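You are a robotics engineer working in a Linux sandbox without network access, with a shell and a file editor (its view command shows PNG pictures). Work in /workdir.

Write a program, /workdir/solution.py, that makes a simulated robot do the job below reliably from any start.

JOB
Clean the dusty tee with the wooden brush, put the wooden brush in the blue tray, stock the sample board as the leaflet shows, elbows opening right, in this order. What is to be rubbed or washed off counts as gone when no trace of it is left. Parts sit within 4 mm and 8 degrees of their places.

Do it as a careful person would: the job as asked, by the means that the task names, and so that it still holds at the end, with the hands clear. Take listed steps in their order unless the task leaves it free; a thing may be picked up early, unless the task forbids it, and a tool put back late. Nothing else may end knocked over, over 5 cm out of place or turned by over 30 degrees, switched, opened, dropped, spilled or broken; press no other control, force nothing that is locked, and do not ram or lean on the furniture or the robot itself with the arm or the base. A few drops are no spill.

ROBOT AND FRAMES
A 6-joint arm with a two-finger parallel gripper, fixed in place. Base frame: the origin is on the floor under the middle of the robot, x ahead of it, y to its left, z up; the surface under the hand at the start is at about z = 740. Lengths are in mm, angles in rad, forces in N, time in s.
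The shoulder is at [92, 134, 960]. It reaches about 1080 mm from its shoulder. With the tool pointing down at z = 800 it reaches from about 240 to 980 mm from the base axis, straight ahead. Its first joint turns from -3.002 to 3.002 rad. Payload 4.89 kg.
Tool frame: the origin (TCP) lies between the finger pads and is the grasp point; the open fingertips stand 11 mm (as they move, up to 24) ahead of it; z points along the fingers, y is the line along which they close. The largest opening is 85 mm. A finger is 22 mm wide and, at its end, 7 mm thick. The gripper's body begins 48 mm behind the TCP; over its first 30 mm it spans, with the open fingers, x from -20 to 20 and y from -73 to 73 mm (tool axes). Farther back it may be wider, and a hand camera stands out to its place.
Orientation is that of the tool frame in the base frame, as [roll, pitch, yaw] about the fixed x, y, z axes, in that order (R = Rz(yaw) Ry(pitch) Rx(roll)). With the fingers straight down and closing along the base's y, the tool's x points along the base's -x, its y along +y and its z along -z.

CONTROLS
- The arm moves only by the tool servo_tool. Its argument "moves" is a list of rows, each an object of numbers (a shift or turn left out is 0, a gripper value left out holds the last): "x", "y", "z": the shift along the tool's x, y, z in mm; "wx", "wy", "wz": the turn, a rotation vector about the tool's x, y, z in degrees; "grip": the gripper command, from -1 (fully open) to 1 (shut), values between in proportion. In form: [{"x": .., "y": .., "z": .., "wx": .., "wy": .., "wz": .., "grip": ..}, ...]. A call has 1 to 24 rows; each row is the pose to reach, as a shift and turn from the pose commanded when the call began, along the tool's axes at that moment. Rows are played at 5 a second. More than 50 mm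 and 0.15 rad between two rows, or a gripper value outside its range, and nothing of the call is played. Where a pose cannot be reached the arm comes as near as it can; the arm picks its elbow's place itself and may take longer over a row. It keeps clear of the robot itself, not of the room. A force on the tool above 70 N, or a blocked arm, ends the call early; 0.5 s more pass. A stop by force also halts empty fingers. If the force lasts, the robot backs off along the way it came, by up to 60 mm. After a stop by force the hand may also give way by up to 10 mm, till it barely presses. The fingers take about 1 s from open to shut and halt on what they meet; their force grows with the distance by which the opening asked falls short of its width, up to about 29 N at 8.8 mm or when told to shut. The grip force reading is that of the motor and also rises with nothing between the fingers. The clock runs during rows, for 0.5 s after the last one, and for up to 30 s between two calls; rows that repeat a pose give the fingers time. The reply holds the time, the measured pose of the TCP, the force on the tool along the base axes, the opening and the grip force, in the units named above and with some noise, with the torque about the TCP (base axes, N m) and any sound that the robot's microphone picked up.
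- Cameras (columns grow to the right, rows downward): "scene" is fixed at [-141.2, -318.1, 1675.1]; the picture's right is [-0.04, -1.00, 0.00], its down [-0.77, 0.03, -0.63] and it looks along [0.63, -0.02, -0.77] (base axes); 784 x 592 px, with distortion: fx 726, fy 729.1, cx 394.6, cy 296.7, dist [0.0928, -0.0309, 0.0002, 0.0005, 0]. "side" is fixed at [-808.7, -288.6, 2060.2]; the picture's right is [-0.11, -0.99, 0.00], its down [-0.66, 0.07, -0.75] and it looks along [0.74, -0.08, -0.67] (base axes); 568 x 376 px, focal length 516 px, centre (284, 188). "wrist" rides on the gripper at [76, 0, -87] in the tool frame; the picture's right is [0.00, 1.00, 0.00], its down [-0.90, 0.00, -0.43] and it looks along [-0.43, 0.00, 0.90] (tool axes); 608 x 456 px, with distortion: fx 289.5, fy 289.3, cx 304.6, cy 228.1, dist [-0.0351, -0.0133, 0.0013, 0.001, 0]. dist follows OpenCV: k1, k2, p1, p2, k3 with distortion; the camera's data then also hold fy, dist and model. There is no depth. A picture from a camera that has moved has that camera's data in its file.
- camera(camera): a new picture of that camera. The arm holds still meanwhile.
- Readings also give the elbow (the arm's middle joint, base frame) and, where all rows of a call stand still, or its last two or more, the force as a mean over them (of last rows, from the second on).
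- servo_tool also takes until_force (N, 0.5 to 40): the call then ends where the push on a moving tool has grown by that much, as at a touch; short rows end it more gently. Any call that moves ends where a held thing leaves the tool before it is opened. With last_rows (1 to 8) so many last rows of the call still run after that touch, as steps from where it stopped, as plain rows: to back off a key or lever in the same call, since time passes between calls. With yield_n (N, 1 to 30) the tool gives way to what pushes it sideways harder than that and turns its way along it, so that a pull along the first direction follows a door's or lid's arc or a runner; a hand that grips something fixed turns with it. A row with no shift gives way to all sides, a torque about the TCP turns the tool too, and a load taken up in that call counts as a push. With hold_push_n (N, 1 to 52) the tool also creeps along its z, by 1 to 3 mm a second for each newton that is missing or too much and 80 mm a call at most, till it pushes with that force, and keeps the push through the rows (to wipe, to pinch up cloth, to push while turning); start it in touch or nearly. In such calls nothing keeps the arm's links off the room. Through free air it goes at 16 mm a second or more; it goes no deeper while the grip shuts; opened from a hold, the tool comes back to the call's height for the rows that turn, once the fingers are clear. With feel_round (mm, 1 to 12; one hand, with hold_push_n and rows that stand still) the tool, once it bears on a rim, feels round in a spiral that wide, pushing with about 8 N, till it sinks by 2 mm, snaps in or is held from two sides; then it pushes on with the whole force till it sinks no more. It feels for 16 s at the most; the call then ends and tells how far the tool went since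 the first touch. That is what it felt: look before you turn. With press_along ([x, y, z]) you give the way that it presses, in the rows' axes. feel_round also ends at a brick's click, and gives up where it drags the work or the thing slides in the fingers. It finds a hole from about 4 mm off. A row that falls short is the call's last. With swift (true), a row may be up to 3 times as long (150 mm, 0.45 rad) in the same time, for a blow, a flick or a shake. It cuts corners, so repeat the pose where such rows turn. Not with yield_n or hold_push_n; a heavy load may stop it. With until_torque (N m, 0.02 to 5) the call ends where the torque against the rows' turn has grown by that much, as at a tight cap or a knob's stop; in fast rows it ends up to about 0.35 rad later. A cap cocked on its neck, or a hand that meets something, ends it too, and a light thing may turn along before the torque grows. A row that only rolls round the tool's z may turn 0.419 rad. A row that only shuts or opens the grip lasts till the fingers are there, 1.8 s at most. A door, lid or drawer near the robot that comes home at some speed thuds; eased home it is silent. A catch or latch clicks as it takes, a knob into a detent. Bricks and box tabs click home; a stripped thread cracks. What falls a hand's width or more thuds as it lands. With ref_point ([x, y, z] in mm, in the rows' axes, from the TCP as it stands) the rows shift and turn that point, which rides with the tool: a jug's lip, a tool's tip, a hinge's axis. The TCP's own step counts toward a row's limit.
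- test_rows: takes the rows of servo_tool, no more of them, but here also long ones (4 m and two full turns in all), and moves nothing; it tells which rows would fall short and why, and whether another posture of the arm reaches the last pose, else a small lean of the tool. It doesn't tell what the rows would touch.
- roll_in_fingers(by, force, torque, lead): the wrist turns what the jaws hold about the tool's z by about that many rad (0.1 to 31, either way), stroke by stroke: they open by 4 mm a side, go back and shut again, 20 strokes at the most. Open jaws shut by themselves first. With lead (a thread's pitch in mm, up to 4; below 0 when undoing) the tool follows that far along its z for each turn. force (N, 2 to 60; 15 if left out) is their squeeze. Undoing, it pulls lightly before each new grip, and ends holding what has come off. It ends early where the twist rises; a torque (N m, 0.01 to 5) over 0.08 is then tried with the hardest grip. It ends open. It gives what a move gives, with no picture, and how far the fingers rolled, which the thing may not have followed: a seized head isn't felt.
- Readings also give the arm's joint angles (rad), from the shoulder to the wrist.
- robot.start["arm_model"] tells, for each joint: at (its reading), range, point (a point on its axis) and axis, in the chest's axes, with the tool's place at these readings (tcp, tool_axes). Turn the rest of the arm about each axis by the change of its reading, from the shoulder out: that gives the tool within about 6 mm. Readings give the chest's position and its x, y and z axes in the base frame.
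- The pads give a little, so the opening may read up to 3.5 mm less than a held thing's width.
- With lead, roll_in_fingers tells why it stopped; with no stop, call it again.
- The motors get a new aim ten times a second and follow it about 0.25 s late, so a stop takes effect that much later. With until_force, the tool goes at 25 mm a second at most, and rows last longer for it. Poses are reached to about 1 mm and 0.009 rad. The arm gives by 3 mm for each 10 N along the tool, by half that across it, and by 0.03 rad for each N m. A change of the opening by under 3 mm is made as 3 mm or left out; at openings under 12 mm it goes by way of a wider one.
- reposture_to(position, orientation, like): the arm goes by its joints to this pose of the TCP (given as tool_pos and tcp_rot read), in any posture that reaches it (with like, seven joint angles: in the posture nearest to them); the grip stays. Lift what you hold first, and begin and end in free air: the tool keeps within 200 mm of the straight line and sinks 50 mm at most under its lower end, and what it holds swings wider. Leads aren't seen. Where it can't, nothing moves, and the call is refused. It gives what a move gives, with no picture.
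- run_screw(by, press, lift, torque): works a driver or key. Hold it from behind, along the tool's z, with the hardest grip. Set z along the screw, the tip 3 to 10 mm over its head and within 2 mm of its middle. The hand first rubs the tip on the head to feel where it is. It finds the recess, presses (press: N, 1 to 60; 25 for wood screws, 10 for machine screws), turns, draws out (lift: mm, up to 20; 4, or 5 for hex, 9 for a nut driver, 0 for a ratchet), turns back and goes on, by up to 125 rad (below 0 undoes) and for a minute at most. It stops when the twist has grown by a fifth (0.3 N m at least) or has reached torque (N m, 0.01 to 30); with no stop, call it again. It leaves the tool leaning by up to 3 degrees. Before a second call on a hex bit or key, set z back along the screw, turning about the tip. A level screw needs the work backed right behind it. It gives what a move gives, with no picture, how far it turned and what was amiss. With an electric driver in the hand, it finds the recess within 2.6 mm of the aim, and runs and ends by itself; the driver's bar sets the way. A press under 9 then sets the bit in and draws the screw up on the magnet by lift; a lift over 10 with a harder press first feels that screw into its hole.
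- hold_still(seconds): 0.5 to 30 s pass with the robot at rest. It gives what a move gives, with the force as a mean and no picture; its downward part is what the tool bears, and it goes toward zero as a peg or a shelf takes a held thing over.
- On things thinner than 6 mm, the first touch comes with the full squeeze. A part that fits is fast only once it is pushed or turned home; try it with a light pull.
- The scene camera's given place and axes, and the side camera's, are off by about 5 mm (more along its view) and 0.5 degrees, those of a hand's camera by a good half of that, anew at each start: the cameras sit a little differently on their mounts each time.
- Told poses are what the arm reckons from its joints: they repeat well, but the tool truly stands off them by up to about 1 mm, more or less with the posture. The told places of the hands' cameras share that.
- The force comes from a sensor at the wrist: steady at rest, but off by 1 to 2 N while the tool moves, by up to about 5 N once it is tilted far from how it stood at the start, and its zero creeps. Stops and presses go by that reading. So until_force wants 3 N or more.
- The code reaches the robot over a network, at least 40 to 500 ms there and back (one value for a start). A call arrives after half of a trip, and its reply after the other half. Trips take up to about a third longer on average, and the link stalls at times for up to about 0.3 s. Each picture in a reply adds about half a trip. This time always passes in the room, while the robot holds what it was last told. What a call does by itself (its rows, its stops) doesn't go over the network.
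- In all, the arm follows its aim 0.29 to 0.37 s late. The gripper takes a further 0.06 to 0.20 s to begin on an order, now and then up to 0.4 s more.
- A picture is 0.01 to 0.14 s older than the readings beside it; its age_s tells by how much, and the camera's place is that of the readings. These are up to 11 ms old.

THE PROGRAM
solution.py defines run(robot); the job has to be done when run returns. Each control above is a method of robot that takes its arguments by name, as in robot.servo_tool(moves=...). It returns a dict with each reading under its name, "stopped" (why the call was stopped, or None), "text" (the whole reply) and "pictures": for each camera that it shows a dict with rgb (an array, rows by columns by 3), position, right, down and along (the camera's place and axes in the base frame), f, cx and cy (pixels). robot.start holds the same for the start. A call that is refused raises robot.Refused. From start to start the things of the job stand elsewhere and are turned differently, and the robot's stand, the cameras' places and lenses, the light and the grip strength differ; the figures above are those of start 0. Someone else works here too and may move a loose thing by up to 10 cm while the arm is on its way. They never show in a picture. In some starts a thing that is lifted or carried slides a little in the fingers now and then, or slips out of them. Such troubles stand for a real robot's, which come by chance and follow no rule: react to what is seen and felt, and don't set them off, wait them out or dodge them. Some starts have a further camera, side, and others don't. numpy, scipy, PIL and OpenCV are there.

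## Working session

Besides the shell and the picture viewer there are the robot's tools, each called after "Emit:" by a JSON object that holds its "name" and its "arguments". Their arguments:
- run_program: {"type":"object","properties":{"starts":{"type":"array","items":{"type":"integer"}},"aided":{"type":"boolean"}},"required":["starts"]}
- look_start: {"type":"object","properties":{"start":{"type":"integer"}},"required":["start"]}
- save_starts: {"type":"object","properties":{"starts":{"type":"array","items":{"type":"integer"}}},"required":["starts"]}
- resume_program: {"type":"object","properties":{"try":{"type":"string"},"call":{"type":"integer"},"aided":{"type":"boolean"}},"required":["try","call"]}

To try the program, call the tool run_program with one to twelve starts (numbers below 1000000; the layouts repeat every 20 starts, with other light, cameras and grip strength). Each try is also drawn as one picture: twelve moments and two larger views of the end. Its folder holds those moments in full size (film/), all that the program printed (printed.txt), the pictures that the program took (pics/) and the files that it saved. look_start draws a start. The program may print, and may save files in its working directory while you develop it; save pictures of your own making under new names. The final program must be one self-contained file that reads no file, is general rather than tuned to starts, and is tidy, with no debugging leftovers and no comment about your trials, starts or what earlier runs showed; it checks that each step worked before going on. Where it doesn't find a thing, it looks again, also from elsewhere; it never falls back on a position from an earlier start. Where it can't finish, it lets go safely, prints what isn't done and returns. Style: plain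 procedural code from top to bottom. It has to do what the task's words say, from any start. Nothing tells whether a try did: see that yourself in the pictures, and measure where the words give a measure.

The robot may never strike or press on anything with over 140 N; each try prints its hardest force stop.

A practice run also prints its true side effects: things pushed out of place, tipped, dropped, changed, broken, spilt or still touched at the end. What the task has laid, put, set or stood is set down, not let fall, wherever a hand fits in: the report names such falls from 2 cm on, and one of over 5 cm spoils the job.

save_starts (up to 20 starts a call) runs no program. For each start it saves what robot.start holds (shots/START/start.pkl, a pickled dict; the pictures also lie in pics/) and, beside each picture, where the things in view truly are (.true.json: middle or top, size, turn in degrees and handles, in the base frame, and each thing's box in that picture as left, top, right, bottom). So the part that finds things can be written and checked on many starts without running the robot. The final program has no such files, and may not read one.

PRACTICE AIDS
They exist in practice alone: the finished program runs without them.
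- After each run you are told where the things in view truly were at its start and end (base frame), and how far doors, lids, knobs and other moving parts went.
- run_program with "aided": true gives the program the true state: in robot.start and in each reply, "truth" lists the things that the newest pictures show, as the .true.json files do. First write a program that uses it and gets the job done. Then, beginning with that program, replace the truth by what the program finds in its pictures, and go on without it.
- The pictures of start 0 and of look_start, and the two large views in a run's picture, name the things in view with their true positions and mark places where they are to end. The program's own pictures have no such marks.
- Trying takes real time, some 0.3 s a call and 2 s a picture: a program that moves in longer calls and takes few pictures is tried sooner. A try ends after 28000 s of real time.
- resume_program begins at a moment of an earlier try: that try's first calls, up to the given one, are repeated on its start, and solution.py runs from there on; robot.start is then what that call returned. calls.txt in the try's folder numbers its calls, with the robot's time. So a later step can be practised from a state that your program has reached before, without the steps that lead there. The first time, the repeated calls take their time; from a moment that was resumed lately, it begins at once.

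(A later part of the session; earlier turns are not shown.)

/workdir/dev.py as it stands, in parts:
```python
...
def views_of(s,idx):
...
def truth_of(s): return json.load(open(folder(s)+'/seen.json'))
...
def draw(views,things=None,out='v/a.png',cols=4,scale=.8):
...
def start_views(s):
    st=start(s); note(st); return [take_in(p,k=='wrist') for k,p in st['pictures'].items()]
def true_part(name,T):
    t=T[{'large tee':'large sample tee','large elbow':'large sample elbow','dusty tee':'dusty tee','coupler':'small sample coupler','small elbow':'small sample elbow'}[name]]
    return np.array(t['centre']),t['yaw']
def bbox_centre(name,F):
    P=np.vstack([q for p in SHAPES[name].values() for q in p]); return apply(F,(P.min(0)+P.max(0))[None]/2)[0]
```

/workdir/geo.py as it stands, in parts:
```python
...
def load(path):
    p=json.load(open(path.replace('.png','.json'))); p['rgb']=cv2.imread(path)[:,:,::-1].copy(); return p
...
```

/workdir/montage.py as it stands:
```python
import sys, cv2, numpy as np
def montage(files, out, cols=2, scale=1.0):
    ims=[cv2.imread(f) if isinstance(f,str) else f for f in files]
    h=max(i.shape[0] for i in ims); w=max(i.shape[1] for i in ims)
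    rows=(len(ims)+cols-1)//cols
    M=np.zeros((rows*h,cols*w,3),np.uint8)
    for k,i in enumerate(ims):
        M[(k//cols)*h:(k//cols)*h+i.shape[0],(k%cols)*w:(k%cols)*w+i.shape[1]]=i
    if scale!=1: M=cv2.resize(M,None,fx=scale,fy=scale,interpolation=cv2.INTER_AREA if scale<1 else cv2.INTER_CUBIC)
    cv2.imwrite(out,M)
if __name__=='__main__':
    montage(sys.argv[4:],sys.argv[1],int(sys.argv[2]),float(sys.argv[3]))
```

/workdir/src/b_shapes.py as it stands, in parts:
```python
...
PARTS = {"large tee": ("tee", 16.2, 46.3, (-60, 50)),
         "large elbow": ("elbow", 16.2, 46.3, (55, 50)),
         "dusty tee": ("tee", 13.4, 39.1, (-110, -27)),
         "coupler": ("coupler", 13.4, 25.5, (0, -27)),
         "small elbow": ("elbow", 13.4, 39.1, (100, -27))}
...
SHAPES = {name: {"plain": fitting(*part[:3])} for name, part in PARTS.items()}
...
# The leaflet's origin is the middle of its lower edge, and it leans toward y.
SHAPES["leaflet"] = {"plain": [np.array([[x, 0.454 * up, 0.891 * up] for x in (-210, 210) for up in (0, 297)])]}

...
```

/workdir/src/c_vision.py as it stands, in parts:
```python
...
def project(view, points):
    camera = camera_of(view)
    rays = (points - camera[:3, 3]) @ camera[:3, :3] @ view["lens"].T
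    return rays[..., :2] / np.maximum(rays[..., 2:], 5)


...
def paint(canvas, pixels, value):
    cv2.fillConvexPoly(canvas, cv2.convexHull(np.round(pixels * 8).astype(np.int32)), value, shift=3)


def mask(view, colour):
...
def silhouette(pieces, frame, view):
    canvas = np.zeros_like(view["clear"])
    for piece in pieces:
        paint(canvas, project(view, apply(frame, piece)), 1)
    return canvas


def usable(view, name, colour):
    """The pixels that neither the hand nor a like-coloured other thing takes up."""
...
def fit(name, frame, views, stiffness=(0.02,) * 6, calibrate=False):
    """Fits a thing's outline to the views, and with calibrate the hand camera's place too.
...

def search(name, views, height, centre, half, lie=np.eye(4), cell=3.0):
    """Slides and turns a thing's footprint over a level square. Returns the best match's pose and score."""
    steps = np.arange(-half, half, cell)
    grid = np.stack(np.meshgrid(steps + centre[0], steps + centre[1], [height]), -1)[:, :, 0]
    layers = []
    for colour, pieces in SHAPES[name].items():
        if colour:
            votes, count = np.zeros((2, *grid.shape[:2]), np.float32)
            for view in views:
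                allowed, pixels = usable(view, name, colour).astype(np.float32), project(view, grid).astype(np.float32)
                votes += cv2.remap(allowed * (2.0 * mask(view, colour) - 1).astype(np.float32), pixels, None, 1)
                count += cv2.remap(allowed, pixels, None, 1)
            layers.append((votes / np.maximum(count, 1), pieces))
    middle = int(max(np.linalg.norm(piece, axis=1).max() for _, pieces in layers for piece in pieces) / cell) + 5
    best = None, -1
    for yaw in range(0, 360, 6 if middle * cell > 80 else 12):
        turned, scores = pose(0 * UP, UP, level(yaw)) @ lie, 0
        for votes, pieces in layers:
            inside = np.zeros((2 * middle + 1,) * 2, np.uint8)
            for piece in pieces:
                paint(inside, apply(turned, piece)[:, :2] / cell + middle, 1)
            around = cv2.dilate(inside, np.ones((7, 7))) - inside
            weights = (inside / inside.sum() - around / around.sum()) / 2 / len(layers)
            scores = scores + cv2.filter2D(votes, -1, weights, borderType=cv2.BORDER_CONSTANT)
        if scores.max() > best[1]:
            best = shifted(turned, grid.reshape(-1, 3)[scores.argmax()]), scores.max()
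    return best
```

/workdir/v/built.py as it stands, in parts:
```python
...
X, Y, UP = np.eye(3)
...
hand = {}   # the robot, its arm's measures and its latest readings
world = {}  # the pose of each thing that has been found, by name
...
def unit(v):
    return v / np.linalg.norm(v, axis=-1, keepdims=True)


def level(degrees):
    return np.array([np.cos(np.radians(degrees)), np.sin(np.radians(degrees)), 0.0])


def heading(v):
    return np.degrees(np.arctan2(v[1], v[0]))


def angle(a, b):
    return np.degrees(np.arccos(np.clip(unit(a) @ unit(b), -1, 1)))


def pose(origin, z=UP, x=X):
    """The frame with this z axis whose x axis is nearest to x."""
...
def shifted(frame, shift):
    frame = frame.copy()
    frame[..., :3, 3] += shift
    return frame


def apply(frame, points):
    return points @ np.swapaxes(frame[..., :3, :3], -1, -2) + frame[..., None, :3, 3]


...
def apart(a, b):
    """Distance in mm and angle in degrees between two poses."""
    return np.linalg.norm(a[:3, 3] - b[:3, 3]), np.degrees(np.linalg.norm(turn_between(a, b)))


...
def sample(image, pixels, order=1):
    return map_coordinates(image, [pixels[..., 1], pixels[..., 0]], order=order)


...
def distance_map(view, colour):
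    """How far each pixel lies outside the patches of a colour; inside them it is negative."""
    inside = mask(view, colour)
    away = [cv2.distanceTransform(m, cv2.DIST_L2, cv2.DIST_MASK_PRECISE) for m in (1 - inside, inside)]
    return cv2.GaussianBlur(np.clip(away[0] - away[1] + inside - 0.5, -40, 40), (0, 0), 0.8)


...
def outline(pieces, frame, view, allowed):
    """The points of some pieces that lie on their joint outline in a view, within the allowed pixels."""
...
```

View /workdir/v/a.png

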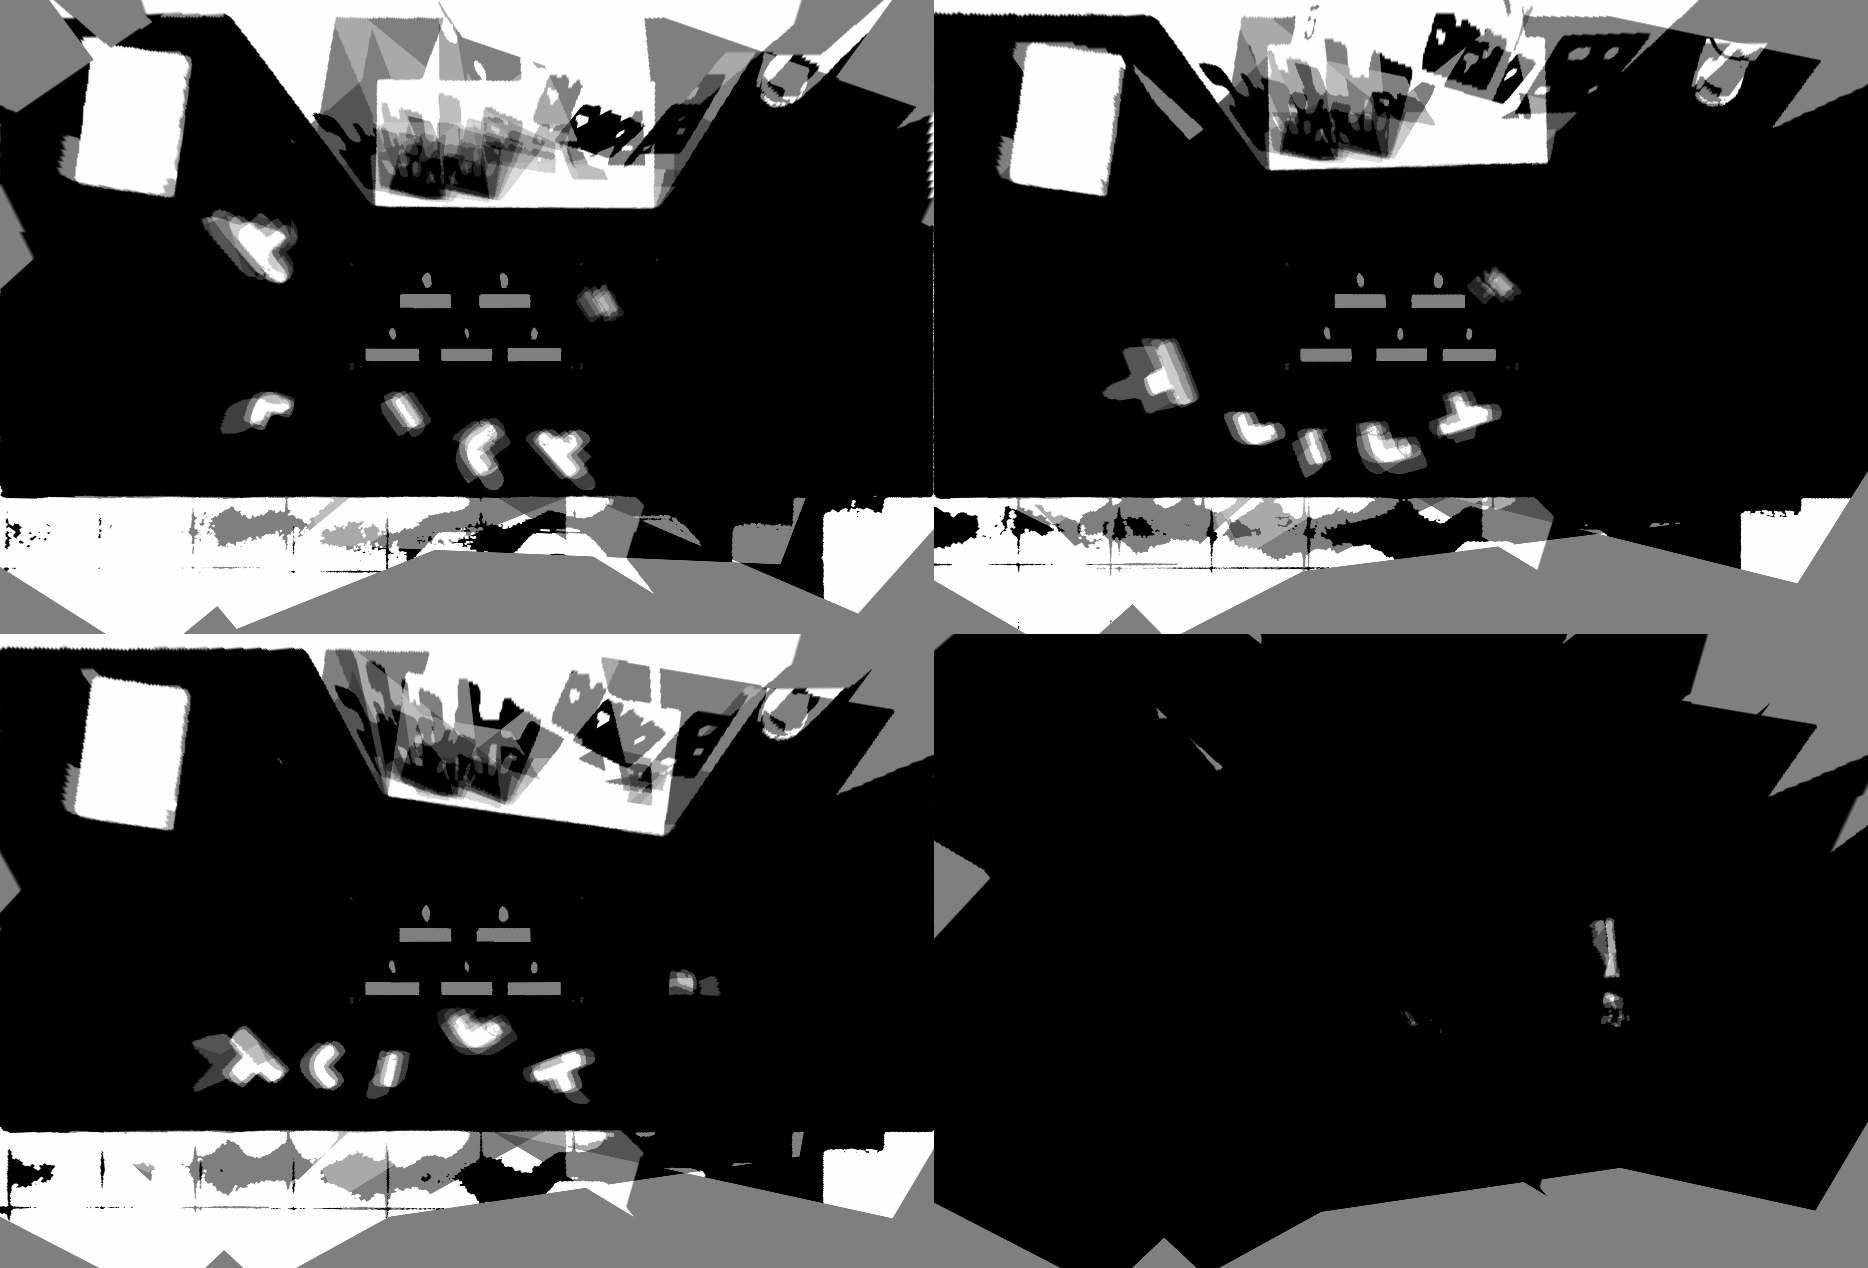

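```bash
cd /workdir && python - <<'E'
s=open('src/b_shapes.py').read()
s=s.replace('''SHAPES["leaflet"] = {"plain": [np.array([[x, 0.454 * up, 0.891 * up] for x in (-210, 210) for up in (0, 297)])]}''','''SHAPES["leaflet"] = {"plain": [np.array([[x, 0.454 * up, 0.891 * up] for x in (-210, 210) for up in span])
                               for span in ((0, 20), (20, 297))]}''')
open('src/b_shapes.py','w').write(s)
s=open('src/c_vision.py').read()
s=s[:s.index('def search(')]+'''def search(name, views, centre, half, lie, cell):
    """Slides and turns a thing's footprint over a level square. Returns the poses that match best."""
    steps = np.arange(-half, half, cell)
    grid = centre + np.stack(np.meshgrid(steps, steps, [0]), -1)[:, :, 0]
    layers = []
    for colour, pieces in SHAPES[name].items():
        if colour:
            votes, count = np.zeros((2, *grid.shape[:2]))
            for view in views:
                pixels = project(view, grid).astype(np.float32)
                weight = cv2.remap(usable(view, name, colour), pixels, None, cv2.INTER_NEAREST)
                weight = weight * unit(view["frame"][:3, 3] - grid)[..., 2] ** 6
                votes += weight * cv2.remap(2 * mask(view, colour).astype(np.float32) - 1, pixels, None, cv2.INTER_LINEAR)
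                count += weight
            low = [piece for piece in pieces if piece[:, 2].max() < 60]
            layers.append(((votes / np.maximum(count, 0.04)).astype(np.float32), low))
    size = max(np.linalg.norm(piece, axis=1).max() for _, pieces in layers for piece in pieces)
    middle = int(size / cell) + 5
    turns = [pose(0 * UP, UP, level(yaw)) @ lie for yaw in np.arange(0, 360, min(12, 180 * cell / size))]
    best, best_turn = np.full(grid.shape[:2], -1.0), np.zeros(grid.shape[:2], int)
    for index, turned in enumerate(turns):
        scores = 0
        for votes, pieces in layers:
            inside = np.zeros((2 * middle + 1,) * 2, np.uint8)
            for piece in pieces:
                paint(inside, apply(turned, piece)[:, :2] / cell + middle, 1)
            around = cv2.dilate(inside, np.ones((7, 7))) - inside
            weights = inside / inside.sum() - around / around.sum()
            scores = scores + cv2.filter2D(votes, -1, weights, borderType=cv2.BORDER_CONSTANT)
        best_turn[scores > best], best = index, np.maximum(best, scores)
    found = []
    for _ in range(4):
        peak = np.unravel_index(best.argmax(), best.shape)
        found.append(shifted(turns[best_turn[peak]], grid[peak]))
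        best[np.linalg.norm(grid - grid[peak], axis=-1) < 35] = -2
    return found
'''
open('src/c_vision.py','w').write(s)
E
cat > t1.py <<'E'
from dev import *
import pickle
LYING=pose(0*UP,Y,X); I=np.eye(4)
def balance(views):
    colours=[]
    for view in views:
        c=view['rgb'][silhouette(SHAPES['board']['not green'],world['board'],view)&view['clear']>0]
        colours.append(c[(c.max(1)<245)&(c.max(1)>110)])
    c=np.vstack(colours); hand['white']=np.median(c/c[:,1:2],0)
    for v in views:
        for k in ('green','blue','plain','yellow'): v.pop(k,None)
def loc(name,vs,c,half,lie,cell,st=(0.02,)*6,dz=0):
    r=[fit(name,shifted(F,UP*dz),vs,st) for F in search(name,vs,c,half,lie,cell)]; k=int(np.argmax([q for _,q,n in r])); world[name]=r[k][0]
    return r[k][0],f'{k}:{r[k][1]:.2f}/{sorted(q for _,q,n in r)[-2]:.2f}'
out={}
for s in map(int,sys.argv[1:]) if sys.argv[1:] else range(20):
    world.clear(); hand.update({'camera error':np.eye(4),'white':np.ones(3)}); T=truth_of(s); t=time.time()
    F=search('board',start_views(s),np.array([400,0,752]),1000,I,6)[0]
    vs=views_of(s,range(10)); G=search('board',vs,F[:3,3],250,I,4)[0]
    FLAT=(0,0,1e6,1e6,1e6,0)
    world['board'],q,n=fit('board',G,vs,FLAT,True); balance(vs); B=world['board'][:3,3]*[1,1,0]
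    line=f'{s} '
    G,q=loc('leaflet',vs,B+world['board'][:3,1]*170+UP*740,260,I,3,FLAT)
    tl=T['sample board leaflet']; d=(np.array(tl['centre'])-G[:3,3])@G[:3,:3]; line+=f"leaf {q} {d[:2].round()} {(heading(G[:3,0])-tl['yaw']+180)%360-180:.0f}|"
    G,q=loc('tray',vs,B+UP*750,700,I,5,FLAT,-10)
    line+=f"tray {q} {np.linalg.norm(G[:2,3]-T['blue tray']['centre'][:2]):.1f}|"
    G,q=loc('brush',vs,B+UP*762,700,I,3); tb=T['wooden brush']
    line+=f"brush {q} {np.linalg.norm(G[:3,3]-tb['centre']):.0f} {angle(G[:3,2],UP):.0f}/{tb['tilt']}|"
    for name in ('large tee','large elbow','dusty tee','small elbow','coupler'):
        G,q=loc(name,vs,B+UP*(740+PARTS[name][1]),700,LYING,3); c,y=true_part(name,T)
        line+=f" {q} {np.linalg.norm(bbox_centre(name,G)-c):.0f},"
    print(line,round(time.time()-t)); out[s]=(dict(world),hand['camera error'],hand['white'])
pickle.dump(out,open('v/worlds.pkl','wb'))
E
python t1.py
```

```text
0 leaf 0:0.67/0.66 [  6. -96.] 180|tray 0:0.83/0.83 1.6|brush 2:0.79/0.29 1 16/21| 0:0.83/0.55 2, 0:0.84/0.70 2, 3:0.92/0.87 931, 0:0.91/0.70 2, 0:0.87/0.72 1, 9
1 leaf 2:0.71/0.57 [ 20. -92.] -179|tray 0:0.78/0.78 0.5|brush 0:0.79/0.31 1 2/1| 0:0.72/0.46 4, 0:0.78/0.71 3, 0:0.82/0.71 1, 3:0.92/0.91 543, 0:0.86/0.58 2, 9
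2 leaf 0:0.63/0.60 [  1. -89.] 180|tray 0:0.87/0.87 2.0|brush 0:0.90/0.62 1 12/11| 0:0.86/0.55 2, 0:0.88/0.56 2, 0:0.95/0.65 1, 0:0.93/0.83 1, 0:0.92/0.71 1, 9
3 leaf 0:0.87/0.78 [-1. 94.] 0|tray 0:0.80/0.80 1.0|brush 2:0.98/0.32 3 10/10| 0:0.76/0.45 3, 0:0.79/0.68 2, 0:0.87/0.66 2, 0:0.89/0.68 2, 0:0.88/0.65 1, 9
4 leaf 0:0.87/0.86 [-1. 94.] -0|tray 0:0.94/0.94 0.9|brush 0:0.81/0.22 1 10/7| 0:0.83/0.55 3, 0:0.88/0.65 1, 0:0.89/0.79 1, 0:0.83/0.48 2, 0:0.86/0.78 1, 9
5 leaf 0:0.80/0.69 [ -2. -94.] -180|tray 0:0.79/0.79 0.9|brush 1:0.77/0.51 1 24/31| 0:0.84/0.48 2, 0:0.74/0.65 1, 0:0.90/0.74 1, 0:0.88/0.50 2, 0:0.86/0.77 1, 10
6 leaf 0:0.70/0.65 [ -0. -95.] 180|tray 0:0.81/0.81 1.8|brush 0:0.83/0.41 1 10/9| 0:0.78/0.45 4, 0:0.82/0.68 2, 0:0.88/0.59 2, 0:0.89/0.48 2, 0:0.86/0.69 2, 10
7 leaf 0:0.78/0.72 [ -3. -93.] -180|tray 3:0.88/0.88 0.8|brush 0:0.86/0.32 2 7/6| 0:0.86/0.56 1, 0:0.90/0.66 1, 0:0.94/0.81 1, 0:0.92/0.56 1, 0:0.88/0.62 1, 10
8 leaf 0:0.69/0.66 [  2. -95.] -180|tray 0:0.79/0.79 0.2|brush 0:0.93/0.27 1 6/8| 0:0.92/0.56 1, 0:0.83/0.64 2, 0:0.89/0.81 1, 0:0.88/0.76 1, 0:0.93/0.92 1, 10
9 leaf 1:0.87/0.87 [-1. 93.] -0|tray 0:0.82/0.82 0.6|brush 0:0.83/0.32 1 7/14| 0:0.88/0.58 2, 0:0.84/0.69 1, 0:0.93/0.83 1, 0:0.89/0.60 3, 0:0.86/0.78 2, 10
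10 leaf 0:0.93/0.85 [ 0. 93.] 0|tray 0:0.76/0.76 0.2|brush 0:0.85/0.72 2 12/11| 0:0.81/0.77 2, 0:0.78/0.72 2, 0:0.82/0.74 2, 0:0.86/0.78 2, 0:0.88/0.82 1, 10
11 leaf 0:0.92/0.91 [ 1. 89.] -0|tray 0:0.94/0.94 0.8|brush 0:0.78/0.29 1 12/7| 0:0.84/0.71 2, 0:0.80/0.69 2, 0:0.91/0.78 0, 0:0.92/0.74 2, 0:0.85/0.59 1, 10
12 leaf 0:0.68/0.67 [  1. -94.] -180|tray 0:0.85/0.85 2.3|brush 0:0.96/0.27 1 1/0| 0:0.81/0.56 3, 0:0.85/0.68 1, 0:0.84/0.66 1, 0:0.88/0.45 1, 0:0.93/0.56 1, 10
13 leaf 1:0.78/0.75 [-7. 93.] -0|tray 0:0.85/0.85 0.9|brush 0:0.68/0.30 3 39/37| 0:0.83/0.76 1, 0:0.82/0.76 2, 0:0.88/0.78 1, 0:0.88/0.84 2, 0:0.90/0.78 1, 10
14 leaf 2:0.68/0.52 [ 40. -93.] 180|tray 0:0.79/0.79 1.2|brush 0:0.95/0.28 1 2/3| 3:0.87/0.85 472, 0:0.84/0.65 1, 0:0.87/0.72 1, 0:0.89/0.87 2, 0:0.84/0.73 1, 9
15 leaf 0:0.88/0.86 [-1. 93.] -0|tray 0:0.84/0.84 1.7|brush 2:0.87/0.27 1 2/1| 0:0.79/0.59 1, 0:0.82/0.70 1, 0:0.80/0.79 1, 0:0.90/0.70 2, 0:0.82/0.72 1, 9
16 leaf 3:0.66/0.51 [-82. -89.] 180|tray 0:0.80/0.80 0.9|brush 0:0.83/0.42 1 3/2| 3:0.81/0.78 486, 0:0.83/0.69 2, 0:0.87/0.53 2, 0:0.84/0.81 3, 0:0.82/0.80 2, 9
17 leaf 0:0.75/0.61 [  1. -92.] 180|tray 0:0.88/0.88 0.8|brush 0:0.88/0.30 1 6/3| 0:0.79/0.72 1, 0:0.87/0.71 1, 0:0.87/0.80 2, 0:0.98/0.57 1, 0:0.89/0.84 2, 9
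18 leaf 0:0.87/0.79 [ 1. 92.] 0|tray 0:0.83/0.83 1.5|brush 0:0.86/0.26 1 2/1| 0:0.85/0.52 2, 3:0.85/0.83 732, 0:0.89/0.62 1, 0:0.88/0.68 3, 0:0.95/0.56 1, 9
19 leaf 2:0.87/0.76 [-1. 94.] 0|tray 0:0.81/0.81 0.2|brush 0:0.88/0.27 1 7/3| 0:0.79/0.61 2, 0:0.79/0.63 2, 0:0.86/0.75 1, 0:0.93/0.79 2, 0:0.88/0.74 0, 9
```

```bash
cd /workdir && cat > t2.py <<'E'
from dev import *
import pickle
W=pickle.load(open('v/worlds.pkl','rb')); ims=[]
for s in (1,6,3,12,2,5,7,8,9):
    w,hand['camera error'],hand['white']=W[s]; world.clear(); world.update(w); T=truth_of(s); line=str(s)
    for name,idx in (('large tee',[10,11,12]),('large elbow',[13,14,15])):
        vs=views_of(s,idx); G,q,n=fit(name,world[name],vs); c,y=true_part(name,T)
        line+=f' {name} {q:.2f} {n} {(bbox_centre(name,G)-c).round(1)} z {G[2,3]:.1f} tilt {90-abs(90-angle(G[:3,1],UP)):.1f} moved {np.round(apart(G,world[name]),1)}'
        if s in (1,6):
            for v,im in zip(vs,draw(vs,{name:G},None)):
                u=project(v,G[:3,3]).astype(int); im=cv2.copyMakeBorder(im,100,100,100,100,0)[u[1]+20:u[1]+180,u[0]+20:u[0]+180]; ims.append(cv2.resize(im,None,fx=2,fy=2,interpolation=cv2.INTER_NEAREST))
    print(line)
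montage(ims,'v/a.png',6)
E
python t2.py
```

```text
1 large tee 0.92 436 [0.8 0.7 1.6] z 757.9 tilt 2.0 moved [3.3 3.3] large elbow 0.92 351 [0.5 1.  0.1] z 757.5 tilt 3.9 moved [ 2.8 13.9]
6 large tee 0.93 431 [-1.4 -0.7 -0.3] z 756.0 tilt 2.2 moved [4.2 2.8] large elbow 0.91 355 [-1.7  0.5  1.1] z 758.5 tilt 3.8 moved [2.6 6.6]
3 large tee 0.90 438 [-1.1  0.3  0.9] z 757.1 tilt 2.1 moved [2.8 4. ] large elbow 0.92 355 [ 0.1 -0.5  0.7] z 758.1 tilt 4.0 moved [4.1 8.4]
12 large tee 0.95 435 [ 0.2 -0.9  0.5] z 756.6 tilt 1.7 moved [2.9 2.9] large elbow 0.96 355 [-0.6 -0.8 -0. ] z 758.3 tilt 6.3 moved [0.5 2.4]
2 large tee 0.84 438 [-1.3  0.3  0.8] z 757.0 tilt 1.7 moved [1.  1.3] large elbow 0.94 353 [-1.1  1.1  0.1] z 757.6 tilt 4.1 moved [0.6 1.1]
5 large tee 0.85 432 [-0.7  1.3  1.5] z 757.3 tilt 1.1 moved [0.2 1.1] large elbow 0.87 359 [0.1 1.2 2.3] z 757.2 tilt 4.4 moved [0.6 2.8]
7 large tee 0.89 434 [0.1 0.4 0.3] z 756.3 tilt 0.0 moved [0.8 0.7] large elbow 0.96 362 [-0.2  1.4 -0.2] z 756.2 tilt 1.5 moved [1.  2.4]
8 large tee 0.92 439 [0.2 0.3 0.7] z 756.4 tilt 1.2 moved [0.7 3.5] large elbow 0.88 361 [0.7 1.1 0.9] z 756.8 tilt 0.2 moved [2.4 6.7]
9 large tee 0.85 435 [-0.6  1.5  0.3] z 755.9 tilt 1.8 moved [1.  0.4] large elbow 0.96 358 [-0.5  1.4  0.4] z 756.9 tilt 1.4 moved [2.  5.4]
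```

View /workdir/v/a.png

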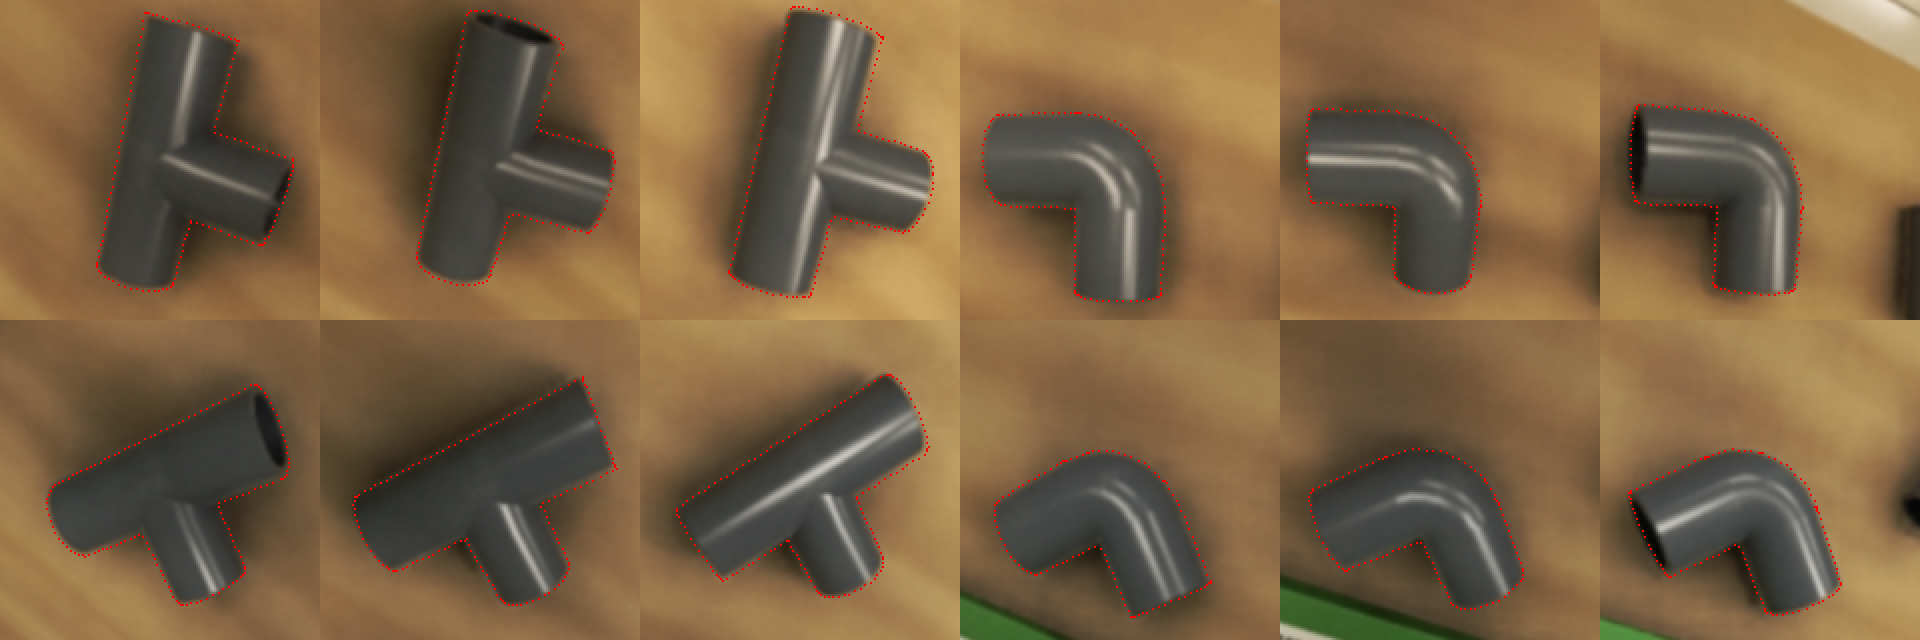

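```bash
cd /workdir && cat > t2.py <<'E'
from dev import *
import pickle
W=pickle.load(open('v/worlds.pkl','rb')); ims=[]; R=[]
for s in range(20):
    w,hand['camera error'],hand['white']=W[s]; world.clear(); world.update(w); T=truth_of(s); tb=T['wooden brush']
    vs=views_of(s,[16,17,18]); G,q,n=fit('brush',world['brush'],vs)
    print(s,f"{q:.2f} {n} {((G[:3,3]-tb['centre'])@G[:3,:3]).round(1)} {angle(G[:3,2],UP):.0f}/{tb['tilt']} pitch {90-angle(G[:3,0],UP):.0f}")
    for v in vs:
        for c in ('yellow','blue'):
            P=outline(SHAPES['brush'][c],G,v,usable(v,'brush',c)); e=sample(distance_map(v,c),project(v,apply(G,P)))*np.linalg.norm(apply(G,P)-v['frame'][:3,3],axis=1)/290; R.append(np.c_[P,e])
    if s in (0,5,13,19): ims+=[i[:300,150:450] for i in draw(vs,{'brush':G},None)]
R=np.vstack(R)
print([(x,round(float(np.median(R[(abs(R[:,0]-x)<2.5)&(abs(R[:,1])>3),3])),1)) for x in range(-95,26,5)])
for x in (-97,-65,25): print(x,np.median(R[(abs(R[:,0]-x)<.1),3]))
montage(ims,'v/a.png',6)
E
python t2.py
```

```text
0 0.90 354 [-0.   0.7 -1.5] 18/21 pitch -9
1 0.84 488 [ 1.7 -0.2  1.2] 2/1 pitch 0
2 0.89 432 [-0.2 -0.4  1.7] 11/11 pitch -10
3 0.91 349 [0.8 0.  1.7] 10/10 pitch -9
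4 0.89 485 [1.5 0.2 0.2] 6/7 pitch 5
5 0.87 363 [ 1.4 -0.1  1.4] 32/31 pitch -4
6 0.85 489 [-0.1 -1.3  0.1] 11/9 pitch 2
7 0.85 465 [-0.9 -0.9  1. ] 6/6 pitch -6
8 0.95 343 [1.2 0.1 1. ] 9/8 pitch -8
9 0.85 482 [-0.5 -1.2  0.6] 7/14 pitch -4
10 0.80 470 [-0.4 -0.3  0.3] 10/11 pitch 10
11 0.87 486 [ 0.3 -0.5  1.7] 6/7 pitch 5
12 0.94 359 [ 0.2 -0.4  0.9] 0/0 pitch -0
13 0.71 508 [ 1.3 -0.9 -1. ] 47/37 pitch 6
14 0.93 401 [-1.3 -0.4  1. ] 3/3 pitch 0
15 0.87 344 [ 0.4 -0.2  0.5] 5/1 pitch 0
16 0.81 478 [-1.7  0.6  1.6] 4/2 pitch 2
17 0.88 482 [-0.3  0.6  1.4] 6/3 pitch -3
18 0.91 469 [-0.1  1.2  0.4] 2/1 pitch 0
19 0.96 341 [0.8 0.4 1. ] 6/3 pitch -1
[(-95, -0.4), (-90, -0.2), (-85, -0.0), (-80, 0.1), (-75, 0.3), (-70, 0.8), (-65, 0.5), (-60, 0.1), (-55, 0.0), (-50, 0.0), (-45, 0.1), (-40, 0.2), (-35, 0.3), (-30, 0.4), (-25, 0.2), (-20, 0.1), (-15, -0.1), (-10, -0.2), (-5, -0.3), (0, -0.5), (5, 0.5), (10, 0.6), (15, 0.7), (20, -0.0), (25, -0.4)]
-97 -0.14155759755087172
-65 0.4338337324338471
25 -0.3788384981082795
```

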